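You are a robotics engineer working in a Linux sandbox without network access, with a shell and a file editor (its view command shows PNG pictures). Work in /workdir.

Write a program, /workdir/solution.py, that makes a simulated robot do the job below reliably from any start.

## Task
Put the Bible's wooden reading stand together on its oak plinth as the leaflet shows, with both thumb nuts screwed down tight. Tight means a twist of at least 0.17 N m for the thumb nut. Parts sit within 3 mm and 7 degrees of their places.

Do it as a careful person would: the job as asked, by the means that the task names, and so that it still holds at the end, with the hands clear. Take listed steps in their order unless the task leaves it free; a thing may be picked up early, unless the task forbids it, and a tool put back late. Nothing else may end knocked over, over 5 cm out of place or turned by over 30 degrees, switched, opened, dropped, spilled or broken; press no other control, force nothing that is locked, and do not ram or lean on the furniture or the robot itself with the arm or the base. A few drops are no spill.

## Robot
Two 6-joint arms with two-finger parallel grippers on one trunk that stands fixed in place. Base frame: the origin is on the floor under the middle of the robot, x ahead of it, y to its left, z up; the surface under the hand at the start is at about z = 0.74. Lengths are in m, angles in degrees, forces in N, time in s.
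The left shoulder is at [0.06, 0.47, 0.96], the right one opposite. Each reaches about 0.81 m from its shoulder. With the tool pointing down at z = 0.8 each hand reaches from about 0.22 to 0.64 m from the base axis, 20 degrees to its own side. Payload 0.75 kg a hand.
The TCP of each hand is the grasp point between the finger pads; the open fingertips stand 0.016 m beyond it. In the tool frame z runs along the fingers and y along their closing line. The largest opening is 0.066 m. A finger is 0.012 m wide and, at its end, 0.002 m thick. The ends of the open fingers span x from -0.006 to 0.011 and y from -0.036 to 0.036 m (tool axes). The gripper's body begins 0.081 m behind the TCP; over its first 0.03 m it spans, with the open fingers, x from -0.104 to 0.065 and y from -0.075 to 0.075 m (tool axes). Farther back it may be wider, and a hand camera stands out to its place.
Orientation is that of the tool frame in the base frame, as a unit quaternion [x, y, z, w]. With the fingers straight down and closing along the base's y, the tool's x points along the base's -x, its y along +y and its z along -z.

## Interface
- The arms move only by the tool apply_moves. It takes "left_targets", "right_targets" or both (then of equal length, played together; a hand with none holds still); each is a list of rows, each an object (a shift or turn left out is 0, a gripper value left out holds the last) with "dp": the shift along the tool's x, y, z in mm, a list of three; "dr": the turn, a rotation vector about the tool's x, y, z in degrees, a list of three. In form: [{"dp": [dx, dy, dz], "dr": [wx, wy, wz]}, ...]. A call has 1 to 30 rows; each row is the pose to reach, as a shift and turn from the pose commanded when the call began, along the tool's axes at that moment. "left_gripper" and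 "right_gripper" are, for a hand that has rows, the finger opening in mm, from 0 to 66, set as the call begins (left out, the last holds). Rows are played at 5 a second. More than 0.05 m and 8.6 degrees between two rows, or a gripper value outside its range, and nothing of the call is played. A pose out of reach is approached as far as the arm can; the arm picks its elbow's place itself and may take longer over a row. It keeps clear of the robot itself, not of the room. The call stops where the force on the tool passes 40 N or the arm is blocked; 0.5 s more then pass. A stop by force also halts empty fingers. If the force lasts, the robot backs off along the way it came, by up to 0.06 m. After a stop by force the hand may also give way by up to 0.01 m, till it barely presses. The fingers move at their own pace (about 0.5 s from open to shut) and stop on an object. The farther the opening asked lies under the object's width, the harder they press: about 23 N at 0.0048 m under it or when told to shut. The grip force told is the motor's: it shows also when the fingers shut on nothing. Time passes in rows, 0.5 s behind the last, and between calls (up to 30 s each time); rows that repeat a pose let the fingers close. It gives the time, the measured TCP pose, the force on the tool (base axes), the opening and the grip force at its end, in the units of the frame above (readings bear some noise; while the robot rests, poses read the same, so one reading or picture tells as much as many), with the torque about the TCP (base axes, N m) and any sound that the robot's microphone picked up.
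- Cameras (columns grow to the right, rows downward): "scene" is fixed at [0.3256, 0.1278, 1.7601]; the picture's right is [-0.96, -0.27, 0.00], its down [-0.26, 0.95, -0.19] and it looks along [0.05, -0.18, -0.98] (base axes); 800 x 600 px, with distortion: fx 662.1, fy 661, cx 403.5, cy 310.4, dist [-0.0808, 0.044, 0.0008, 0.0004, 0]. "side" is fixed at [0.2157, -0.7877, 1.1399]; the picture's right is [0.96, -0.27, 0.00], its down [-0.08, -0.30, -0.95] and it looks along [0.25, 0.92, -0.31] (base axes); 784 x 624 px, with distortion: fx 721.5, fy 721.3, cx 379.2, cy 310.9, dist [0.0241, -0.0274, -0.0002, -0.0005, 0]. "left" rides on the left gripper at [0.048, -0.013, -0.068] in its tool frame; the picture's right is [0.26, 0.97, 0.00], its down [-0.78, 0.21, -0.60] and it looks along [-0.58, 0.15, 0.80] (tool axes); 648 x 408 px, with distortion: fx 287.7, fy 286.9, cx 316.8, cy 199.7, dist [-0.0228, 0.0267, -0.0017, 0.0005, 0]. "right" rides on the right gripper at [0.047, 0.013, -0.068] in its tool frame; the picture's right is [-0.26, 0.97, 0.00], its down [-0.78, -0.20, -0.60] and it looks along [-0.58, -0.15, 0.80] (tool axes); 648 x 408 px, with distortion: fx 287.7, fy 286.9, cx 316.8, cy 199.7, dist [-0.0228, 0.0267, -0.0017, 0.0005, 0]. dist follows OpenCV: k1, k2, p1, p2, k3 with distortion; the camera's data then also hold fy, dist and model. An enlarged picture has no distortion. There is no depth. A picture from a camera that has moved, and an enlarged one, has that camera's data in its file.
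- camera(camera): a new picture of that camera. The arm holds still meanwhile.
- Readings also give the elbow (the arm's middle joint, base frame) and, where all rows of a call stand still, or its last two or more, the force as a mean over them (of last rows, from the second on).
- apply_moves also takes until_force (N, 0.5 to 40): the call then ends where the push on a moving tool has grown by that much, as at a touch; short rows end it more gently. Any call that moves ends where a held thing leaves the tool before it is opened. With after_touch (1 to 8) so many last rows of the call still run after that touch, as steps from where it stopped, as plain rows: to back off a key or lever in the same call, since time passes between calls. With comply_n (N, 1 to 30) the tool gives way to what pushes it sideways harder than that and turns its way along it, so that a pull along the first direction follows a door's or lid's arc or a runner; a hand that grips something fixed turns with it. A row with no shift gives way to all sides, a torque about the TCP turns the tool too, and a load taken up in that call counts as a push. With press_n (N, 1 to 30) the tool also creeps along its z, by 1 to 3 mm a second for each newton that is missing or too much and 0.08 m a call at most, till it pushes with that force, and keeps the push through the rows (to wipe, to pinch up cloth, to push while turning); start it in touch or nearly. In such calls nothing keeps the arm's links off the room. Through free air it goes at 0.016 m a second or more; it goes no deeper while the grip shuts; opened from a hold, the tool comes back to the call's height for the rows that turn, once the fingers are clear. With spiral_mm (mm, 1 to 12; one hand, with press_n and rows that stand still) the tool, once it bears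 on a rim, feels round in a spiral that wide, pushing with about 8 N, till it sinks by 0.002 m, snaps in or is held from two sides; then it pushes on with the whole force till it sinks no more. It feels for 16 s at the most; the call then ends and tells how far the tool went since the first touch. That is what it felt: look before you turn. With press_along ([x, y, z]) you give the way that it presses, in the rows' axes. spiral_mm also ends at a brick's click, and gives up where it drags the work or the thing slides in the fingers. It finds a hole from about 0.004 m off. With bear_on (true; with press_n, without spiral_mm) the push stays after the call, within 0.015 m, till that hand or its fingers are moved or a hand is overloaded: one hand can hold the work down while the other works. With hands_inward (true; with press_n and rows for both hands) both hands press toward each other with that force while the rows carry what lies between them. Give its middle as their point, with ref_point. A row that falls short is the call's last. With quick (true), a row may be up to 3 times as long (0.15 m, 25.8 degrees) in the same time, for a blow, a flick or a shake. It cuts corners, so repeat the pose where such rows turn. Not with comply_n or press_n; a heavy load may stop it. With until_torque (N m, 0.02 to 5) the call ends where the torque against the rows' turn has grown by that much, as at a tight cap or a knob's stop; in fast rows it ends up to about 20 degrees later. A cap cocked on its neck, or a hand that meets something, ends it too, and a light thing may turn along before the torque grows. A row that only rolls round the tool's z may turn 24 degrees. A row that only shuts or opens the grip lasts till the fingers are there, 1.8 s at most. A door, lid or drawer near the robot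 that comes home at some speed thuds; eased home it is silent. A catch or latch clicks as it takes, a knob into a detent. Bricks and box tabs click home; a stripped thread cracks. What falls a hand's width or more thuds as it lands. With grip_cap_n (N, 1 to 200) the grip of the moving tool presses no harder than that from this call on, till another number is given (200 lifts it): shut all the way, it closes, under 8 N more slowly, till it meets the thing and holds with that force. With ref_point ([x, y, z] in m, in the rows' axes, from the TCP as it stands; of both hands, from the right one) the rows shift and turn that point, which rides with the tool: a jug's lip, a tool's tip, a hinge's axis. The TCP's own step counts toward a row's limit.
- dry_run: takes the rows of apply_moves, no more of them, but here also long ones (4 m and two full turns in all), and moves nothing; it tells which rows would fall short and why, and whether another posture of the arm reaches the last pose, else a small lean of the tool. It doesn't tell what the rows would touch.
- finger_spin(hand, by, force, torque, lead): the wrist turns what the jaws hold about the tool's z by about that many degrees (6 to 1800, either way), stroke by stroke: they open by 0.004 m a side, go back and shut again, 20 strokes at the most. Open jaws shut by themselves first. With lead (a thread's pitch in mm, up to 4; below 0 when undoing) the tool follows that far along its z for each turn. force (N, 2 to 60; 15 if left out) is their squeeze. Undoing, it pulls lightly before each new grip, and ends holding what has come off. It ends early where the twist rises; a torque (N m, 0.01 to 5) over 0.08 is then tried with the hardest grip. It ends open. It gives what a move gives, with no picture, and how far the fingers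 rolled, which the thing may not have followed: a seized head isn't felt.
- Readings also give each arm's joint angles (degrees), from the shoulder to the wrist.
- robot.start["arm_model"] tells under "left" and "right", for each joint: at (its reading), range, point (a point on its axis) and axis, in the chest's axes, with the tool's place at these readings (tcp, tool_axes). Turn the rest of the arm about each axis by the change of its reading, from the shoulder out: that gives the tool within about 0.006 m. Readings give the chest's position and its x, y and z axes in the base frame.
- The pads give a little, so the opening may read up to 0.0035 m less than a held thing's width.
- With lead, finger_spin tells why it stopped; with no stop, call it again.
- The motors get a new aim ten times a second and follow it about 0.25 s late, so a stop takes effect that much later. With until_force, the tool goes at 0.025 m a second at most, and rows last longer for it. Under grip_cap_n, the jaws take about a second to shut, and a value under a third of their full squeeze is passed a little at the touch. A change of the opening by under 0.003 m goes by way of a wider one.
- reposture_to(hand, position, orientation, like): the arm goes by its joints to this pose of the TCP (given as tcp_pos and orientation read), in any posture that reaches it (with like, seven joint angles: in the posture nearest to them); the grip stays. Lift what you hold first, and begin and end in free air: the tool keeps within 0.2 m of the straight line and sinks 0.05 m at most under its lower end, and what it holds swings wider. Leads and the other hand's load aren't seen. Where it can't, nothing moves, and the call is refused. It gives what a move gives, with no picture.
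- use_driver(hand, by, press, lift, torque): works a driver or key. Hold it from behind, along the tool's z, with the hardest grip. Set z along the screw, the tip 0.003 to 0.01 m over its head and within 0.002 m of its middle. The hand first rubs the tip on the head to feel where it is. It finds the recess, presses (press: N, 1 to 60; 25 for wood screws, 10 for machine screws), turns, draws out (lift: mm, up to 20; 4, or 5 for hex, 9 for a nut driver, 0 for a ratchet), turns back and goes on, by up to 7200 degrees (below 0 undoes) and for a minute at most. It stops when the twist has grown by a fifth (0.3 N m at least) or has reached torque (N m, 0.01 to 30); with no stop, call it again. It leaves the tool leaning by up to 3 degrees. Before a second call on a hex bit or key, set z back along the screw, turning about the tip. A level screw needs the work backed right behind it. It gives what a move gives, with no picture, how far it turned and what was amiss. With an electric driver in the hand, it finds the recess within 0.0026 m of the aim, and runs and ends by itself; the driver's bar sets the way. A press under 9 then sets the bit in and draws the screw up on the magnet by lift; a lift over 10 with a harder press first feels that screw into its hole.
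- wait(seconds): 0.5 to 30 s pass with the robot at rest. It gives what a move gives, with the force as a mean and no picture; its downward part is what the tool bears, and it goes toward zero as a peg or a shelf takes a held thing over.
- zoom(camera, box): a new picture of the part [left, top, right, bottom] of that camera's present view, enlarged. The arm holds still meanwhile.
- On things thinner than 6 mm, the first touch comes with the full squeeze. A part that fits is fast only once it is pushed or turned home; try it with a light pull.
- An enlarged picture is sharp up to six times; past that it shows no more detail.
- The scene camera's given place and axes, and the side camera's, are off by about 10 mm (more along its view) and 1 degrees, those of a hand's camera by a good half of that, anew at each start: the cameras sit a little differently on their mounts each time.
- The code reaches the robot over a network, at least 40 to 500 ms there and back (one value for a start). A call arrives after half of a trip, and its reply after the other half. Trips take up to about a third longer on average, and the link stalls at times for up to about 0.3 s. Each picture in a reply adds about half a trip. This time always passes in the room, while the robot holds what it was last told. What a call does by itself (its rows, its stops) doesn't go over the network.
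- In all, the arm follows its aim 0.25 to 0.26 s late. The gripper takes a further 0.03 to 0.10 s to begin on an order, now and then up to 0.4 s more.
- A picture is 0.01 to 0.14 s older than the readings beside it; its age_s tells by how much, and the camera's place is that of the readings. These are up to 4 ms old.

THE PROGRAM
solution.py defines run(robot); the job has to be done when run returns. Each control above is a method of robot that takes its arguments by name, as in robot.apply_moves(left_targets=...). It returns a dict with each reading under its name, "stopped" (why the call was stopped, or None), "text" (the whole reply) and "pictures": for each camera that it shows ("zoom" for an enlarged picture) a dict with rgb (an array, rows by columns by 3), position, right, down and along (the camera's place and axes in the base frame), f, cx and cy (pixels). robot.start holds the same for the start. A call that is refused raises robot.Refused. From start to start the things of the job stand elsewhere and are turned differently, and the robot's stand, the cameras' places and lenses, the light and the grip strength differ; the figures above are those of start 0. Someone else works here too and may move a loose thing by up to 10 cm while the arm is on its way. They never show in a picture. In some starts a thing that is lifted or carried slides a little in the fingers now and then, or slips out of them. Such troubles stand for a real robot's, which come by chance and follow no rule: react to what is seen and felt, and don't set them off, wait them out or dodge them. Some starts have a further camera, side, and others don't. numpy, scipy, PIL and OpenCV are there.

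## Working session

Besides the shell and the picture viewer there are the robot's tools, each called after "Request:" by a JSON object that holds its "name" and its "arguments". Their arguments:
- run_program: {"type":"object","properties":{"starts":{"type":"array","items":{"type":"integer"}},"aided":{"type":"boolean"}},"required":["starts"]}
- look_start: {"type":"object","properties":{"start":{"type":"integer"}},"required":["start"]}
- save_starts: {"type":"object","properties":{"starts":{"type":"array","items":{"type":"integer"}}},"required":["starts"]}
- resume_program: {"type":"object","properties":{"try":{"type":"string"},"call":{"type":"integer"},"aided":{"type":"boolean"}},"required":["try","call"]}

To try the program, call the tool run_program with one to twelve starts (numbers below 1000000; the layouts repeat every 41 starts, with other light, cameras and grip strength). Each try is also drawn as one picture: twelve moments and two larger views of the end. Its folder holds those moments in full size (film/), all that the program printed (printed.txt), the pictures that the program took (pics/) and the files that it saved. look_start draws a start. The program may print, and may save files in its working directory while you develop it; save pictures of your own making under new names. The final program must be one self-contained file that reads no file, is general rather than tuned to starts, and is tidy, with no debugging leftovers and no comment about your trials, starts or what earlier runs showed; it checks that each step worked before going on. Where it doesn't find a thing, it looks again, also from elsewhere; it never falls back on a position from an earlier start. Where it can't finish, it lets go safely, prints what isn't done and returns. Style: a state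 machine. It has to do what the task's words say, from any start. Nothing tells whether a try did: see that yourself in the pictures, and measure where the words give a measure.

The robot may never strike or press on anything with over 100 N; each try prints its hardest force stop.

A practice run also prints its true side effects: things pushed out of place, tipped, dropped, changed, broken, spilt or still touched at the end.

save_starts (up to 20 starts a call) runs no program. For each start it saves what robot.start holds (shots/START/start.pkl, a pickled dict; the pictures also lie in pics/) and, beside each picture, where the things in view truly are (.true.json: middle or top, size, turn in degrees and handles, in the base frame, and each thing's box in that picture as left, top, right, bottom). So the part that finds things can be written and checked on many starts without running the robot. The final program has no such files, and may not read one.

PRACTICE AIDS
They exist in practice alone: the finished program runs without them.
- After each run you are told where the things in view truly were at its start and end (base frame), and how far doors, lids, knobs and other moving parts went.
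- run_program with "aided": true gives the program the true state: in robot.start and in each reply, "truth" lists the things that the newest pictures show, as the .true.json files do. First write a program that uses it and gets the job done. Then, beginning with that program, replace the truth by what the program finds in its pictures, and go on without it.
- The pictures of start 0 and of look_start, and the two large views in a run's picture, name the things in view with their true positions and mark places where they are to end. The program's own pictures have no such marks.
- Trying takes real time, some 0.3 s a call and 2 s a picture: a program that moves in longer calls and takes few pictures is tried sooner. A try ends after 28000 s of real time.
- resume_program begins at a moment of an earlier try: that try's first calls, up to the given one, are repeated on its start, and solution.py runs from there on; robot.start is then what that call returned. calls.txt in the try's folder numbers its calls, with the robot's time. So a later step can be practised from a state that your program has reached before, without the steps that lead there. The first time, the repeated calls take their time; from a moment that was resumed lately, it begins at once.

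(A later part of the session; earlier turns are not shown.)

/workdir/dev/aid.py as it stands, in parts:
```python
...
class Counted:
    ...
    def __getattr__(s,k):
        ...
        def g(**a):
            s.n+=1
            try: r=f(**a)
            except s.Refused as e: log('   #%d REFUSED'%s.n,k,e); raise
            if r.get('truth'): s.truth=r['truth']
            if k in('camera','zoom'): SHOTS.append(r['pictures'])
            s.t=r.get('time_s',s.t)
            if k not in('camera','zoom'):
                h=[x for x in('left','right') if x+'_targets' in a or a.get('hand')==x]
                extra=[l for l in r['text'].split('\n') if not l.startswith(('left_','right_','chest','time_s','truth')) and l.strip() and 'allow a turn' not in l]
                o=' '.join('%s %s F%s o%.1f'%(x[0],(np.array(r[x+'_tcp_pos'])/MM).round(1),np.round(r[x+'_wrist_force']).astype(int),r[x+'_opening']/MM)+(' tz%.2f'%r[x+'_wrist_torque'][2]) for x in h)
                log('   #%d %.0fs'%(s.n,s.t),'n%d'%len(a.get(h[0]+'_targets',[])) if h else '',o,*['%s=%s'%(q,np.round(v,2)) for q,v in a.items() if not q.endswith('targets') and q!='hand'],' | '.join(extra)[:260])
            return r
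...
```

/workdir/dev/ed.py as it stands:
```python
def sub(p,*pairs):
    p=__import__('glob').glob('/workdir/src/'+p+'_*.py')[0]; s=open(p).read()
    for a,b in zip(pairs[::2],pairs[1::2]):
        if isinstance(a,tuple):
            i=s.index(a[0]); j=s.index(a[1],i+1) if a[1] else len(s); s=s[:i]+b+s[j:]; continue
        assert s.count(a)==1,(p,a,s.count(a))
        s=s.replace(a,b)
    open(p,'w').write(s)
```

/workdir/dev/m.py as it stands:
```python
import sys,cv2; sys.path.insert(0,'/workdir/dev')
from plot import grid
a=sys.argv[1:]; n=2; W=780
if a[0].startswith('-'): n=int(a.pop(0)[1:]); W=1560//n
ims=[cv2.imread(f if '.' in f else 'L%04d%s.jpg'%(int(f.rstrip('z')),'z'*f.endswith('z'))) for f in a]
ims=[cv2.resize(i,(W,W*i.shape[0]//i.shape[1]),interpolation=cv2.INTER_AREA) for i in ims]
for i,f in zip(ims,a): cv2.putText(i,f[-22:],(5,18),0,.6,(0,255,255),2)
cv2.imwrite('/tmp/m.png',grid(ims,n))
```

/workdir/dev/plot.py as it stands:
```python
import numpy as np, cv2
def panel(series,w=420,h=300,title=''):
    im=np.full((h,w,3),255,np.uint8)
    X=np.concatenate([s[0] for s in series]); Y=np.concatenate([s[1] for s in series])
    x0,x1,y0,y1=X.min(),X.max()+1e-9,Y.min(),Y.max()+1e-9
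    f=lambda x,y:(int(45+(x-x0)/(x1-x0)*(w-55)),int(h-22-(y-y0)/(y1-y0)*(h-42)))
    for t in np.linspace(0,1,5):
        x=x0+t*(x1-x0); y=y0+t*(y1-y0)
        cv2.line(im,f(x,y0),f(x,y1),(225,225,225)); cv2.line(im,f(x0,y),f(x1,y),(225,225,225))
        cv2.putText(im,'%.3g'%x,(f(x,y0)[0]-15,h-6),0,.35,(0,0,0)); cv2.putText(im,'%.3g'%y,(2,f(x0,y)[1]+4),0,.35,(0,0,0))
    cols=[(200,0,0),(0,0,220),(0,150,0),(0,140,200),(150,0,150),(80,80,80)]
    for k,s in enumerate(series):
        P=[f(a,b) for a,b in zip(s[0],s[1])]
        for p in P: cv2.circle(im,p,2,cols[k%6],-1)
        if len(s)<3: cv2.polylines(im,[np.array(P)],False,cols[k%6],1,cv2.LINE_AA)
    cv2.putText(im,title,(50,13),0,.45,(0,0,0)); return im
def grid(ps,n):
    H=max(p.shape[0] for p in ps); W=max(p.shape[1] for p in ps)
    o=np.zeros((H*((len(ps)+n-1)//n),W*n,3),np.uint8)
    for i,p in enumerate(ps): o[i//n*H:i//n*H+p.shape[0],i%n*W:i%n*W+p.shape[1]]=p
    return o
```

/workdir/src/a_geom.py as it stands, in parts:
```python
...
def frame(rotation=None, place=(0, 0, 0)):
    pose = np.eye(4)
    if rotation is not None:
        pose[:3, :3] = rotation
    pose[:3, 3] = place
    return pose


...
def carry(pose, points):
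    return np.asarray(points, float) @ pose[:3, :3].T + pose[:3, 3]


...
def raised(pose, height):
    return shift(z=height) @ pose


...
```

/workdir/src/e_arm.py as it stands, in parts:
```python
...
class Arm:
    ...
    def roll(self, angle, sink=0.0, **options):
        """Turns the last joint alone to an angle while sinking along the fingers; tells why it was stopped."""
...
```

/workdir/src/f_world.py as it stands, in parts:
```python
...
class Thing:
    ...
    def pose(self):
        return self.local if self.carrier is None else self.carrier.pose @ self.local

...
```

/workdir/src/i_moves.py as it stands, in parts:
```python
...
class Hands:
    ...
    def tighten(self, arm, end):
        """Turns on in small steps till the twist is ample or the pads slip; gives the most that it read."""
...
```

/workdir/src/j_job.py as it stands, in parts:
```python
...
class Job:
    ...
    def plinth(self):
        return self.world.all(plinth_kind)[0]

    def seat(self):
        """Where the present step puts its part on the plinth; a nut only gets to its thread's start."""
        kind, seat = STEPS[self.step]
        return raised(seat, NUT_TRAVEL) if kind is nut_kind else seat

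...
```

```bash
cd /workdir/dev; python3 - <<'E'
from ed import sub
sub('e','def roll(self, angle, sink=0.0, **options):','def roll(self, angle, sink=0.0, step=23 * DEG, **options):','abs(twist) / (23 * DEG)','abs(twist) / step')
sub('i','''arm.roll(end, 0.9 * MM, until_torque=0.16)''','''arm.roll(end, 0.9 * MM, (23 if height > 4 * MM else 12) * DEG, until_torque=0.16)''',
'''            centred = frame(DOWN, carry(plinth.pose, (*seat[:2, 3], max(nut.local[2, 3], seat[2, 3]) + grasp.pose[2, 3])))
''','''            height = max(0.0, nut.local[2, 3] - seat[2, 3])
            centred = frame(DOWN, (plinth.pose @ raised(seat, height) @ grasp.pose)[:3, 3])
''',
'''-min(0.9 * MM, max(0, nut.local[2, 3] - seat[2, 3])))''','''-min(0.9 * MM, height))''',
('    def tighten','\n\n# Twists'),'''    def tighten(self, arm, end):
        """Turns on in small steps till the twist is ample or the pads slip; gives the most that it reached."""
        readings, peak = [0.0], 0.0
        while peak < AMPLE and len(readings) < 26 and abs(arm.joints[5]) < abs(end) + 8 * DEG:
            arm.roll(arm.command[5] - arm.side * (3 if readings[-1] < 0.05 else 1.2) * DEG)
            readings.append(arm.twist)
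            peak = max(peak, np.mean(readings[-2:]))
        return peak - WRIST_FRICTION
''','0.2, 0.33, 0.06','0.21, 0.37, 0.06')
E
```

```text
(no output)
```

Request:
{"name": "resume_program", "arguments": {"try": "026_start0", "call": 268, "aided": true}}

```text
start 0: the program ran to its end; ended at 980 s after 298 calls; force stops 1, the hardest at 50 N; side effects: none; picture: runs/027_start0/film.png
truly, at the start (base frame, m): oak plinth middle [0.511, -0.111, 0.762], turned -85.0 degrees; notched side middle [0.531, 0.181, 0.816], turned -82.0 degrees; page peg middle [0.493, 0.241, 0.775], turned -82.0 degrees; notched side middle [0.539, 0.121, 0.816], turned -82.0 degrees; page peg middle [0.549, 0.249, 0.775], turned -82.0 degrees; round rail middle [0.294, 0.161, 0.76], turned -101.0 degrees; round rail middle [0.341, 0.152, 0.76], turned -101.0 degrees; round rail middle [0.388, 0.143, 0.76], turned -101.0 degrees; ledge bar middle [0.362, -0.109, 0.747], turned -92.0 degrees; thumb nut middle [0.283, -0.003, 0.747], turned 46.0 degrees; thumb nut middle [0.276, -0.184, 0.747], turned 6.0 degrees; rail cradle middle [0.341, 0.152, 0.75], turned -101.0 degrees; parts block middle [0.529, 0.185, 0.749], turned -82.0 degrees; pillar middle [0.454, 0.359, 0.786], turned -90.0 degrees; wash basin middle [0.377, 0.359, 0.757], turned -90.0 degrees; pillar middle [0.498, 0.359, 0.786], turned -90.0 degrees
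truly, at the end (base frame, m): oak plinth middle [0.436, -0.209, 0.762], turned -98.0 degrees; notched side middle [0.531, 0.181, 0.816], turned -82.0 degrees; page peg middle [0.493, 0.241, 0.775], turned -82.0 degrees; notched side middle [0.469, -0.128, 0.817], turned -99.0 degrees; page peg middle [0.549, 0.249, 0.775], turned -82.0 degrees; round rail middle [0.294, 0.161, 0.76], turned -101.0 degrees; round rail middle [0.341, 0.152, 0.76], turned -101.0 degrees; round rail middle [0.388, 0.143, 0.76], turned -101.0 degrees; ledge bar middle [0.379, -0.202, 0.766], turned 82.0 degrees; thumb nut middle [0.419, -0.146, 0.772], turned -98.0 degrees; thumb nut middle [0.393, -0.1, 0.786], turned -51.0 degrees; bread table middle [0.34, 0.56, 0.758], turned -94.0 degrees; lampstand middle [0.34, 0.49, 0.767], turned -84.0 degrees; basin foot middle [0.34, 0.425, 0.754], turned -90.0 degrees; tabernacle base middle [0.495, 0.587, 0.749], turned -90.0 degrees; bronze altar middle [0.303, 0.359, 0.758], turned -97.0 degrees
ARM DIFFERS
#369 insert: Trouble: the notched side does not go into its place
#405 screw: Trouble: the right camera does not show the thumb nut where it should be
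#454 screw: Trouble: the right camera does not show the thumb nut where it should be
#472 screw: Trouble: the fingers do not find the thumb nut
#507 search: Trouble: the notched side is not to be found
#537 search: Trouble: the notched side is not to be found
#566 search: Trouble: the notched side is not to be found
Not done: thumb nut, thumb nut, notched side, notched side, round rail, round rail, round rail, page peg, page peg (the notched side is not to be found).
```

```bash
cd /workdir/runs/027*; sed -n '1,/TROUBLE/p' log.txt | cut -c1-210 | sed 's/; the commanded pose.*//' | head -90
```

```text
== #268 413s/0s approach si l[0 -15 32 t36 c2.5]
   #269 419s n23 r [ 305.7 -580.1 1031.7] F[-1  0 -7] o41.9 tz0.01 stops so far: 1, the hardest at 50 N
   #270 426s n30 l [483.9 145.8 863.5] F[-10   9   3] o32.0 tz0.18 left_gripper=32.0 stops so far: 1, the hardest at 50 N
   #271 427s n3 l [482.2 136.3 816.7] F[-7  9  3] o32.0 tz0.09 left_gripper=32.0 stops so far: 1, the hardest at 50 N
  L272 l ok 0.9s PL5:0.00/0.0(15 14 0) BL63:1.00/0.9(7 2 0) si50:0.76/1.0(7 2 0) si39:0.88/1.0(6 2 1) pe6:0.67/0.6(6 1 0) CR56:0.64/0.7(4 1 1) ra17:0.95/0.9(6 2 -0)
== #272 427s/6s pick si
   #273 429s n4 l [508.  134.4 792.4] F[-11  11   4] o32.0 tz-0.19 stops so far: 1, the hardest at 50 N
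  L274 l ok 0.6s BL31:0.99/0.8(7 2 0) si57:0.78/1.0(7 2 0) si15:0.87/1.0(6 2 1)
   #275 430s n2 l [515.7 135.  783.3] F[-9 10  3] o32.0 tz0.06 stops so far: 1, the hardest at 50 N
   #276 431s n2 l [518.5 134.1 781.1] F[-10  11   5] o32.0 tz0.09 stops so far: 1, the hardest at 50 N
   #277 432s n2 l [521.8 134.3 778. ] F[-9  9  5] o32.0 tz0.21 stops so far: 1, the hardest at 50 N
   #278 434s n2 l [522.2 134.2 778.1] F[-9 10  5] o11.2 tz0.00 left_gripper=0.0 stops so far: 1, the hardest at 50 N
   #279 436s n7 l [521.2 134.4 801.3] F[  5  -4 -10] o11.2 tz-0.18 stops so far: 1, the hardest at 50 N
  L280 l ok 0.8s si35:0.74/0.9(6 2 1) si17:0.82/1.0(5 2 0) HOLD p[ -0.1 -23.3  35.4] r[-107.61 -106.72  -34.12]
== #280 436s/12s route si
== #280 436s/12s hand_over si r[0 44 98 t0 c1.9] at p[399.9  29.6 815.2] r[   0.09   27.51 -177.5 ]
   #281 438s n2 l [521.1 134.6 809.3] F[ 6 -6 -9] o11.2 tz-0.09 stops so far: 1, the hardest at 50 N
   #282 444s n30 l [ 406.7  210.5 1103.9] F[ 5 -6 -2] o11.2 tz-0.07 stops so far: 1, the hardest at 50 N
   #283 451s n30 l [ 294.7  147.  1129.1] F[ 7 -9  3] o11.2 tz-0.04 stops so far: 1, the hardest at 50 N
   #284 455s n16 l [401.2  47.7 860.4] F[0 0 3] o11.2 tz-0.04 stops so far: 1, the hardest at 50 N
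  L285 l ok 1.0s BL36:0.99/0.5(7 2 0) si36:0.74/0.8(7 1 -0) CR43:0.94/0.4(5 1 1) ra45:0.76/0.8(5 1 -1) ra44:0.85/0.7(4 1 -0) ra49:0.79/0.5(5 0 0) HOLD p[ -0.  -23.5  35.9] r[-104.73 -104.42  -37.58]
   #286 461s n22 r [401.3 -70.1 967.2] F[-11 -10  -2] o32.0 tz0.00 right_gripper=32.0 stops so far: 1, the hardest at 50 N
  L287 r ok 1.2s BL202:0.79/0.8(6 3 0) si80:0.83/0.9(6 0 2) si36:0.77/1.0(6 3 0) pe97:0.85/0.9(6 2 0) CR147:0.88/0.6(5 2 1) ra125:0.86/0.7(5 2 -1) ra130:0.80/0.8(5 3 -0) ra142:0.78/0.7(4 2 -0)
   #288 464s n9 r [397.5 -51.2 914.2] F[2 2 5] o32.0 tz0.09 stops so far: 1, the hardest at 50 N
  L289 r ok 1.2s BL164:0.82/0.7(7 3 0) si63:0.91/1.0(6 1 3) si34:0.86/1.0(6 3 0) pe96:0.80/1.0(6 3 0) CR103:0.85/0.4(4 2 1) ra102:0.81/0.8(5 3 -1) ra104:0.79/0.7(4 3 -0) ra121:0.84/0.7(3 2 -0)
   #290 466s n3 r [396.5 -44.7 900.1] F[3 2 5] o32.0 tz0.07 stops so far: 1, the hardest at 50 N
   #291 467s n2 r [394.8 -42.4 895.5] F[1 1 5] o32.0 tz0.08 stops so far: 1, the hardest at 50 N
   #292 468s n2 r [393.5 -41.7 893.4] F[2 1 4] o32.0 tz-0.01 stops so far: 1, the hardest at 50 N
   #293 470s n2 r [393.5 -41.8 893.1] F[0 0 4] o11.6 tz0.03 right_gripper=0.0 stops so far: 1, the hardest at 50 N
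   #294 471s n2 l [400.5  48.6 857.1] F[0 0 2] o32.3 tz-0.03 left_gripper=32.0 stops so far: 1, the hardest at 50 N
   #295 475s n15 l [398.   73.9 941.7] F[ 3 -3 -6] o32.3 tz0.10 stops so far: 1, the hardest at 50 N
   #296 476s n2 r [392.9 -42.3 891.5] F[1 1 2] o11.6 tz0.00 right_gripper=0.0 stops so far: 1, the hardest at 50 N
   #297 478s n6 l [ 398.8   72.3 1011.6] F[ 0 -1 -7] o32.3 tz0.04 stops so far: 1, the hardest at 50 N
   #298 483s n22 l [ 323.3  572.9 1033.7] F[10  4  2] o32.3 tz0.05 stops so far: 1, the hardest at 50 N
  L299 r ok 1.3s BL124:0.81/0.8(8 4 0) si47:0.87/0.9(6 1 2) CR104:0.78/0.5(4 3 1) ra92:0.79/0.8(5 4 -1) ra115:0.75/0.8(4 4 -0) ra135:0.81/0.7(3 3 -0) HOLD p[  0.2  41.3 107.3] r[127.55 126.87  -0.1 ]
== #299 483s/40s route si
== #299 483s/40s insert si
   #300 489s n24 r [ 467.7 -127.8  898.9] F[-9 -9  0] o11.6 tz-0.02 stops so far: 1, the hardest at 50 N
   #301 490s n3 r [ 468.3 -127.   880.9] F[2 4 4] o11.6 tz-0.06 stops so far: 1, the hardest at 50 N
  L303 r ok 3.2s PL328:0.85/1.0(7 1 0) BL9:0.42/0.0 si75:0.70/1.0(7 1 -0) CR141:0.69/0.5 ra134:0.76/0.7(5 5 -1) ra89:0.72/0.8(5 4 -0) ra46:0.86/0.7(4 3 -0) le198:0.83/0.7(7 0 -2) nu58:0.06/0.0(-4 40 -0) nu33:0.
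   #304 495s n7 r [ 446.3 -134.5  871.5] F[16 14 -2] o11.6 tz-0.09 stops so far: 1, the hardest at 50 N
  L306 r ok 2.8s PL291:0.80/1.0(7 1 0) si73:0.79/1.0(6 1 -1) CR106:0.66/0.5(5 3 1) ra91:0.75/0.6(4 5 -1) ra104:0.75/0.7(4 5 -0) ra100:0.84/0.6(3 4 -0) le114:0.84/0.7(7 0 -2) nu59:0.05/0.0(-4 40 -0) nu69:0.11/0.
   #307 498s n2 r [ 445.6 -133.8  869.3] F[15 14 -3] o11.6 tz-0.03 stops so far: 1, the hardest at 50 N
   #308 499s n2 r [ 445.6 -133.8  869.5] F[15 14 -3] o11.6 tz0.00 stops so far: 1, the hardest at 50 N
   #309 500s n2 r [ 445.5 -132.8  869.4] F[14 14 -4] o11.6 tz0.00 stops so far: 1, the hardest at 50 N
   #310 501s n2 r [ 444.9 -133.6  865.5] F[12 12 -3] o11.6 tz-0.03 stops so far: 1, the hardest at 50 N
   #311 502s n2 r [ 445.5 -135.1  865.6] F[ 0  2 -3] o11.6 tz-0.03 stops so far: 1, the hardest at 50 N
   #312 503s n2 r [ 445.3 -135.3  867.2] F[-7 -5 -1] o11.6 tz0.00 stops so far: 1, the hardest at 50 N
   #313 504s n4 r [ 446.9 -133.3  864.6] F[3 3 5] o11.6 tz-0.02 stops so far: 1, the hardest at 50 N
   #314 506s n2 r [ 446.6 -133.7  864.3] F[3 2 1] o11.6 tz0.03 stops so far: 1, the hardest at 50 N
   #315 524s n2 r [ 447.8 -133.5  851.7] F[ 4  3 11] o11.6 tz0.01 press_n=7 spiral_mm=3.5 press_along=[-0.01  0.    1.  ] the right tool went since the first touch: [0.0, -0.0005, -0.0021] | stops so far: 1, th
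  L316 r ok 1.5s PL142:0.72/1.0(7 2 0) si31:0.71/1.0(8 0 -2) CR82:0.71/0.3(4 5 1) ra85:0.67/0.7(4 7 -1) ra96:0.71/0.6(3 7 -0) ra25:0.90/0.6(3 5 -0) le18:0.86/0.4(7 1 -2) nu37:0.08/0.0(-4 41 -0) nu31:0.17/0.2(38
   #317 526s n5 r [ 442.3 -136.6  856.9] F[ 1  2 -8] o11.6 tz0.04 stops so far: 1, the hardest at 50 N
   #318 528s n3 r [ 442.1 -135.9  863.6] F[-3 -3 -6] o11.6 tz0.01 stops so far: 1, the hardest at 50 N
  L320 r ok 3.4s PL256:0.80/1.0(7 1 0) si54:0.74/1.0(7 1 -1) CR81:0.70/0.4(4 4 1) ra87:0.72/0.6(4 6 -1) ra96:0.72/0.6(3 6 -0) ra79:0.86/0.6(3 5 -0) le108:0.82/0.7(7 0 -2) nu58:0.05/0.0(-4 40 -0) nu59:0.12/0.1(3
   #321 531s n2 r [ 444.8 -135.9  862.5] F[-13 -11  -1] o11.6 tz-0.01 stops so far: 1, the hardest at 50 N
   #322 532s n2 r [ 445.8 -135.1  863.5] F[ 0  0 -6] o11.6 tz-0.02 stops so far: 1, the hardest at 50 N
   #323 533s n2 r [ 446.6 -134.9  864.2] F[-1 -1 -6] o11.6 tz-0.02 stops so far: 1, the hardest at 50 N
   #324 534s n2 r [ 447.2 -133.9  864.7] F[12 10 -4] o11.6 tz-0.01 stops so far: 1, the hardest at 50 N
   #325 536s n4 r [ 447.9 -133.4  859.2] F[4 4 3] o11.6 tz-0.02 stops so far: 1, the hardest at 50 N
   #326 537s n4 r [ 448.  -133.   855.2] F[2 2 5] o11.6 tz-0.01 stops so far: 1, the hardest at 50 N
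   #327 538s n2 r [ 447.2 -133.8  855.3] F[-12 -11  -1] o11.6 tz0.02 stops so far: 1, the hardest at 50 N
   #328 556s n2 r [ 448.7 -132.7  849. ] F[-3 -4  8] o11.6 tz-0.04 press_n=7 spiral_mm=3.5 press_along=[ 0.07 -0.01  1.  ] the right tool went since the first touch: [-0.0001, -0.0007, -0.0026] | stops so far: 
  L329 r ok 1.8s PL134:0.70/1.0(7 1 0) si31:0.68/1.0(7 0 -3) CR67:0.65/0.3(4 4 1) ra81:0.68/0.6(4 6 -0) ra88:0.66/0.6(3 6 -0) ra38:0.75/0.6(3 4 -0) le17:0.99/0.5(8 0 -2) nu42:0.15/0.2(38 -160 -1) HOLD p[  0.2  
   #330 559s n5 r [ 444.  -134.2  855.7] F[-1 -2 -8] o11.6 tz-0.02 stops so far: 1, the hardest at 50 N
   #331 560s n3 r [ 443.1 -135.5  856.6] F[ 2  1 -8] o11.6 tz0.05 stops so far: 1, the hardest at 50 N
  L333 r ok 3.3s PL284:0.80/1.0(7 1 0) si59:0.73/1.0(6 1 -1) CR72:0.64/0.4(4 4 1) ra81:0.67/0.6(4 6 -0) ra88:0.69/0.7(3 6 -0) ra96:0.69/0.6(3 5 -0) le167:0.83/0.6(7 0 -2) nu58:0.06/0.0(-4 40 -0) nu58:0.12/0.1(3
   #334 563s n2 r [ 444.8 -134.9  859.4] F[-14 -14  -2] o11.6 tz-0.01 stops so far: 1, the hardest at 50 N
   #335 564s n2 r [ 448.  -134.3  863. ] F[-9 -7 -5] o11.6 tz0.03 stops so far: 1, the hardest at 50 N
   #336 565s n2 r [ 448.3 -134.   863.2] F[-3 -2 -1] o11.6 tz0.01 stops so far: 1, the hardest at 50 N
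   #337 566s n2 r [ 449.7 -132.8  862.9] F[11 10  0] o11.6 tz-0.05 stops so far: 1, the hardest at 50 N
   #338 567s n2 r [ 449.3 -133.4  860.9] F[13 12 -1] o11.6 tz-0.04 stops so far: 1, the hardest at 50 N
   #339 568s n2 r [ 449.6 -134.1  860.7] F[13 12 -2] o11.6 tz0.01 stops so far: 1, the hardest at 50 N
   #340 570s n4 r [ 448.4 -134.8  853. ] F[2 2 4] o11.6 tz0.01 stops so far: 1, the hardest at 50 N
   #341 571s n4 r [ 449.  -134.7  848. ] F[8 7 8] o11.6 tz-0.03 stops so far: 1, the hardest at 50 N
   #342 572s n2 r [ 449.7 -134.3  848.1] F[ 0  0 10] o11.6 tz-0.09 stops so far: 1, the hardest at 50 N
  L343 r ok 1.6s PL119:0.79/1.0(7 1 0) si31:0.72/1.0(8 -0 -2) CR68:0.53/0.4(4 4 1) ra79:0.68/0.7(4 6 -0) ra89:0.63/0.6(3 7 -0) ra96:0.60/0.7(2 5 -0) le33:0.97/0.5(7 0 -2) nu55:0.12/0.1(38 -160 -1) HOLD p[  0.3 
   #344 575s n5 r [ 448.4 -135.6  862.1] F[ 1 -1 -9] o11.6 tz0.03 stops so far: 1, the hardest at 50 N
   #345 576s n2 r [ 446.8 -134.8  863.5] F[ 3  2 -7] o11.6 tz0.03 stops so far: 1, the hardest at 50 N
  L347 r ok 3.2s PL315:0.83/1.0(7 1 0) si76:0.77/1.0(7 1 -0) CR76:0.63/0.4(4 3 1) ra82:0.71/0.6(4 6 -0) ra95:0.67/0.6(3 6 -0) ra117:0.64/0.7(2 5 -0) le219:0.81/0.8(7 0 -2) nu58:0.05/0.0(-4 40 -0) nu77:0.09/0.1(
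   #348 579s n2 r [ 448.5 -133.9  866.2] F[-4 -4 -6] o11.6 tz0.03 stops so far: 1, the hardest at 50 N
   #349 580s n2 r [ 447.6 -134.4  862.7] F[ 6  4 -2] o11.6 tz0.02 stops so far: 1, the hardest at 50 N
   #350 582s n2 r [ 446.4 -134.   862.8] F[1 1 2] o11.6 tz0.01 stops so far: 1, the hardest at 50 N
   #351 583s n4 r [ 447.9 -134.4  858.1] F[4 3 8] o11.6 tz-0.12 stops so far: 1, the hardest at 50 N
   #352 584s n2 r [ 447.7 -134.9  858.4] F[-10 -10   1] o11.6 tz-0.05 stops so far: 1, the hardest at 50 N
   #353 588s n2 r [ 456.7 -136.2  848.2] F[-6 -4 -3] o11.6 tz0.02 press_n=7 spiral_mm=3.5 press_along=[0.16 0.   0.99] the right tool went since the first touch: [0.0066, -0.001, -0.0069] | stops so far: 1, the
  L354 r ok 1.8s PL133:0.83/1.0(7 1 0) si26:0.70/1.0(7 -0 -3) CR70:0.58/0.4(3 4 1) ra83:0.67/0.6(4 6 -0) ra91:0.61/0.6(2 7 -0) ra101:0.59/0.7(2 5 -0) le34:0.96/0.6(7 0 -2) nu66:0.08/0.1(39 -160 -1) HOLD p[  0.2
   #355 591s n5 r [ 454.8 -136.6  857.2] F[ 2  3 -8] o11.6 tz0.00 stops so far: 1, the hardest at 50 N
   #356 593s n4 r [ 449.3 -133.6  866.7] F[18 15 -3] o11.6 tz-0.02 stops so far: 1, the hardest at 50 N
  L358 r ok 2.7s PL336:0.81/1.0(7 1 0) si70:0.75/1.0(7 1 -0) CR80:0.67/0.4(4 3 1) ra85:0.71/0.7(4 5 -0) ra96:0.69/0.7(3 6 -0) ra116:0.65/0.6(2 5 -0) le191:0.82/0.7(7 -0 -2) nu58:0.05/0.0(-3 40 -0) nu77:0.09/0.1
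```

View /workdir/runs/027_start0/film.png

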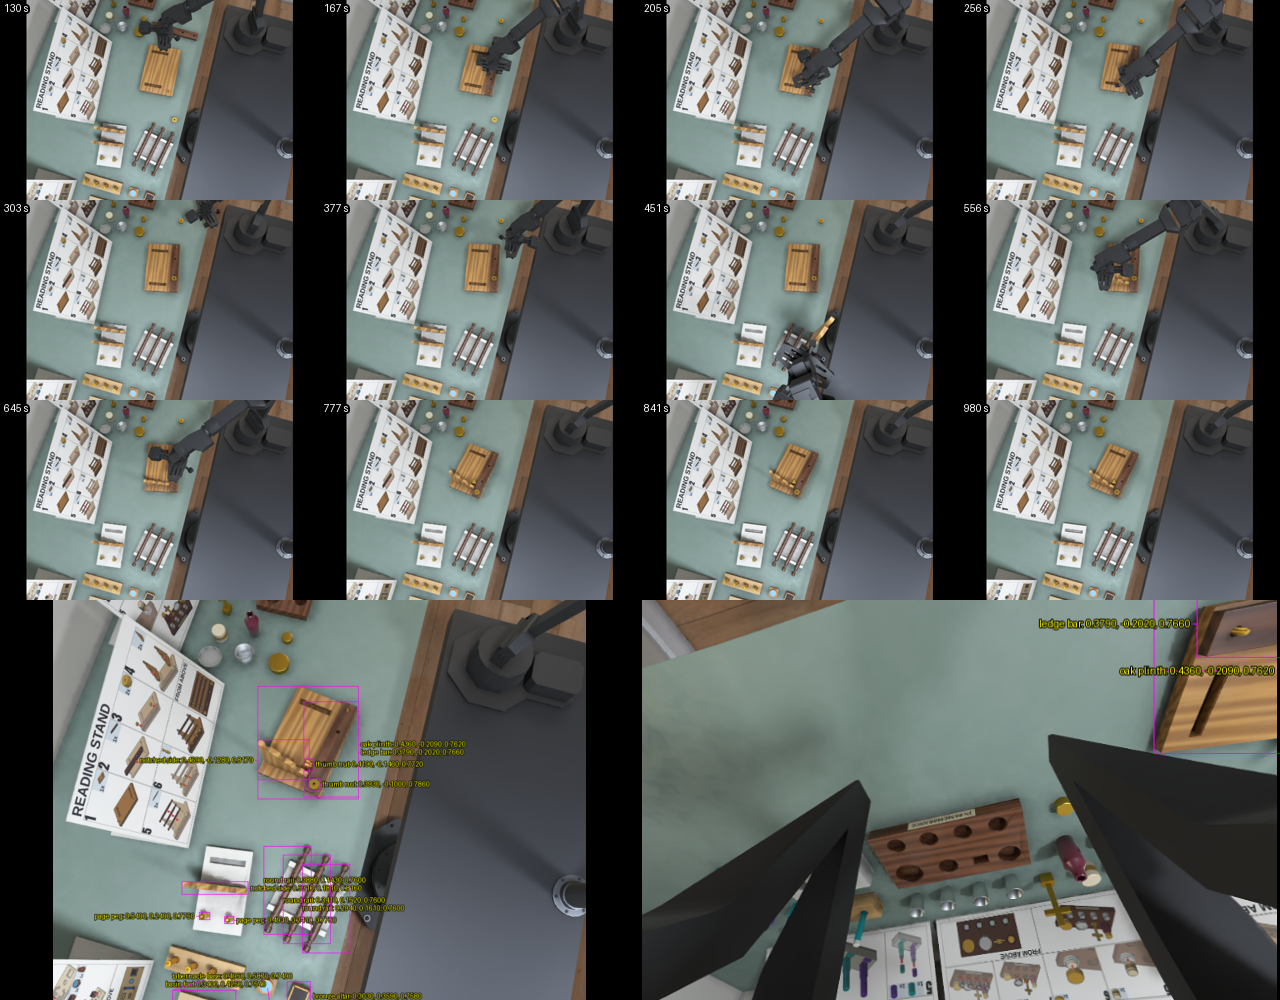

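```bash
cd /workdir; sed -i "s/and 'allow a turn' not in l\]/and 'allow a turn' not in l and 'stops so far' not in l]/; s/' | '.join(extra)\[:260\]/' | '.join(extra).replace('; the commanded pose is now the measured one','')[:260]/" dev/aid.py; cd runs/027*; grep -E "^  L(299|30|31|32|33|34|35|36)" log.txt | sed -E 's/(CR|ra|nu|BL|le|pe)[0-9]+:[^ (]*(\([^)]*\))? ?//g' | cut -c1-170; python3 /workdir/dev/m.py 299 303 306 306z 316 343
```

```text
  L299 r ok 1.3s si47:0.87/0.9(6 1 2) HOLD p[  0.2  41.3 107.3] r[127.55 126.87  -0.1 ]
  L303 r ok 3.2s PL328:0.85/1.0(7 1 0) si75:0.70/1.0(7 1 -0) HOLD p[  0.2  41.2 106.8] r[127.26 127.23  -0.42]
  L306 r ok 2.8s PL291:0.80/1.0(7 1 0) si73:0.79/1.0(6 1 -1) HOLD p[  0.1  40.9 107. ] r[-127.1  -127.31   -0.09]
  L316 r ok 1.5s PL142:0.72/1.0(7 2 0) si31:0.71/1.0(8 0 -2) HOLD p[  0.1  41.  106.1] r[-127.06 -126.57   -0.18]
  L320 r ok 3.4s PL256:0.80/1.0(7 1 0) si54:0.74/1.0(7 1 -1) HOLD p[ -0.   41.3 106.5] r[124.44 124.78  -4.12]
  L329 r ok 1.8s PL134:0.70/1.0(7 1 0) si31:0.68/1.0(7 0 -3) HOLD p[  0.2  42.1 103.8] r[125.43 125.4   -5.07]
  L333 r ok 3.3s PL284:0.80/1.0(7 1 0) si59:0.73/1.0(6 1 -1) HOLD p[  0.2  42.1 103.5] r[122.22 123.24  -9.3 ]
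  L343 r ok 1.6s PL119:0.79/1.0(7 1 0) si31:0.72/1.0(8 -0 -2) HOLD p[  0.3  42.5 102.7] r[122.21 123.34 -11.09]
  L347 r ok 3.2s PL315:0.83/1.0(7 1 0) si76:0.77/1.0(7 1 -0) HOLD p[  0.2  42.3 102.1] r[121.36 123.28  -9.95]
  L354 r ok 1.8s PL133:0.83/1.0(7 1 0) si26:0.70/1.0(7 -0 -3) HOLD p[  0.2  42.4 102.1] r[122.63 124.76  -7.13]
  L358 r ok 2.7s PL336:0.81/1.0(7 1 0) si70:0.75/1.0(7 1 -0) HOLD p[  0.1  41.4 101.6] r[123.83 125.86  -3.64]
  L368 r ok 1.6s PL133:0.70/1.0(8 2 0) si28:0.74/1.0(7 1 -1) HOLD p[  0.2  41.8 101.3] r[123.44 125.54  -6.02]
```

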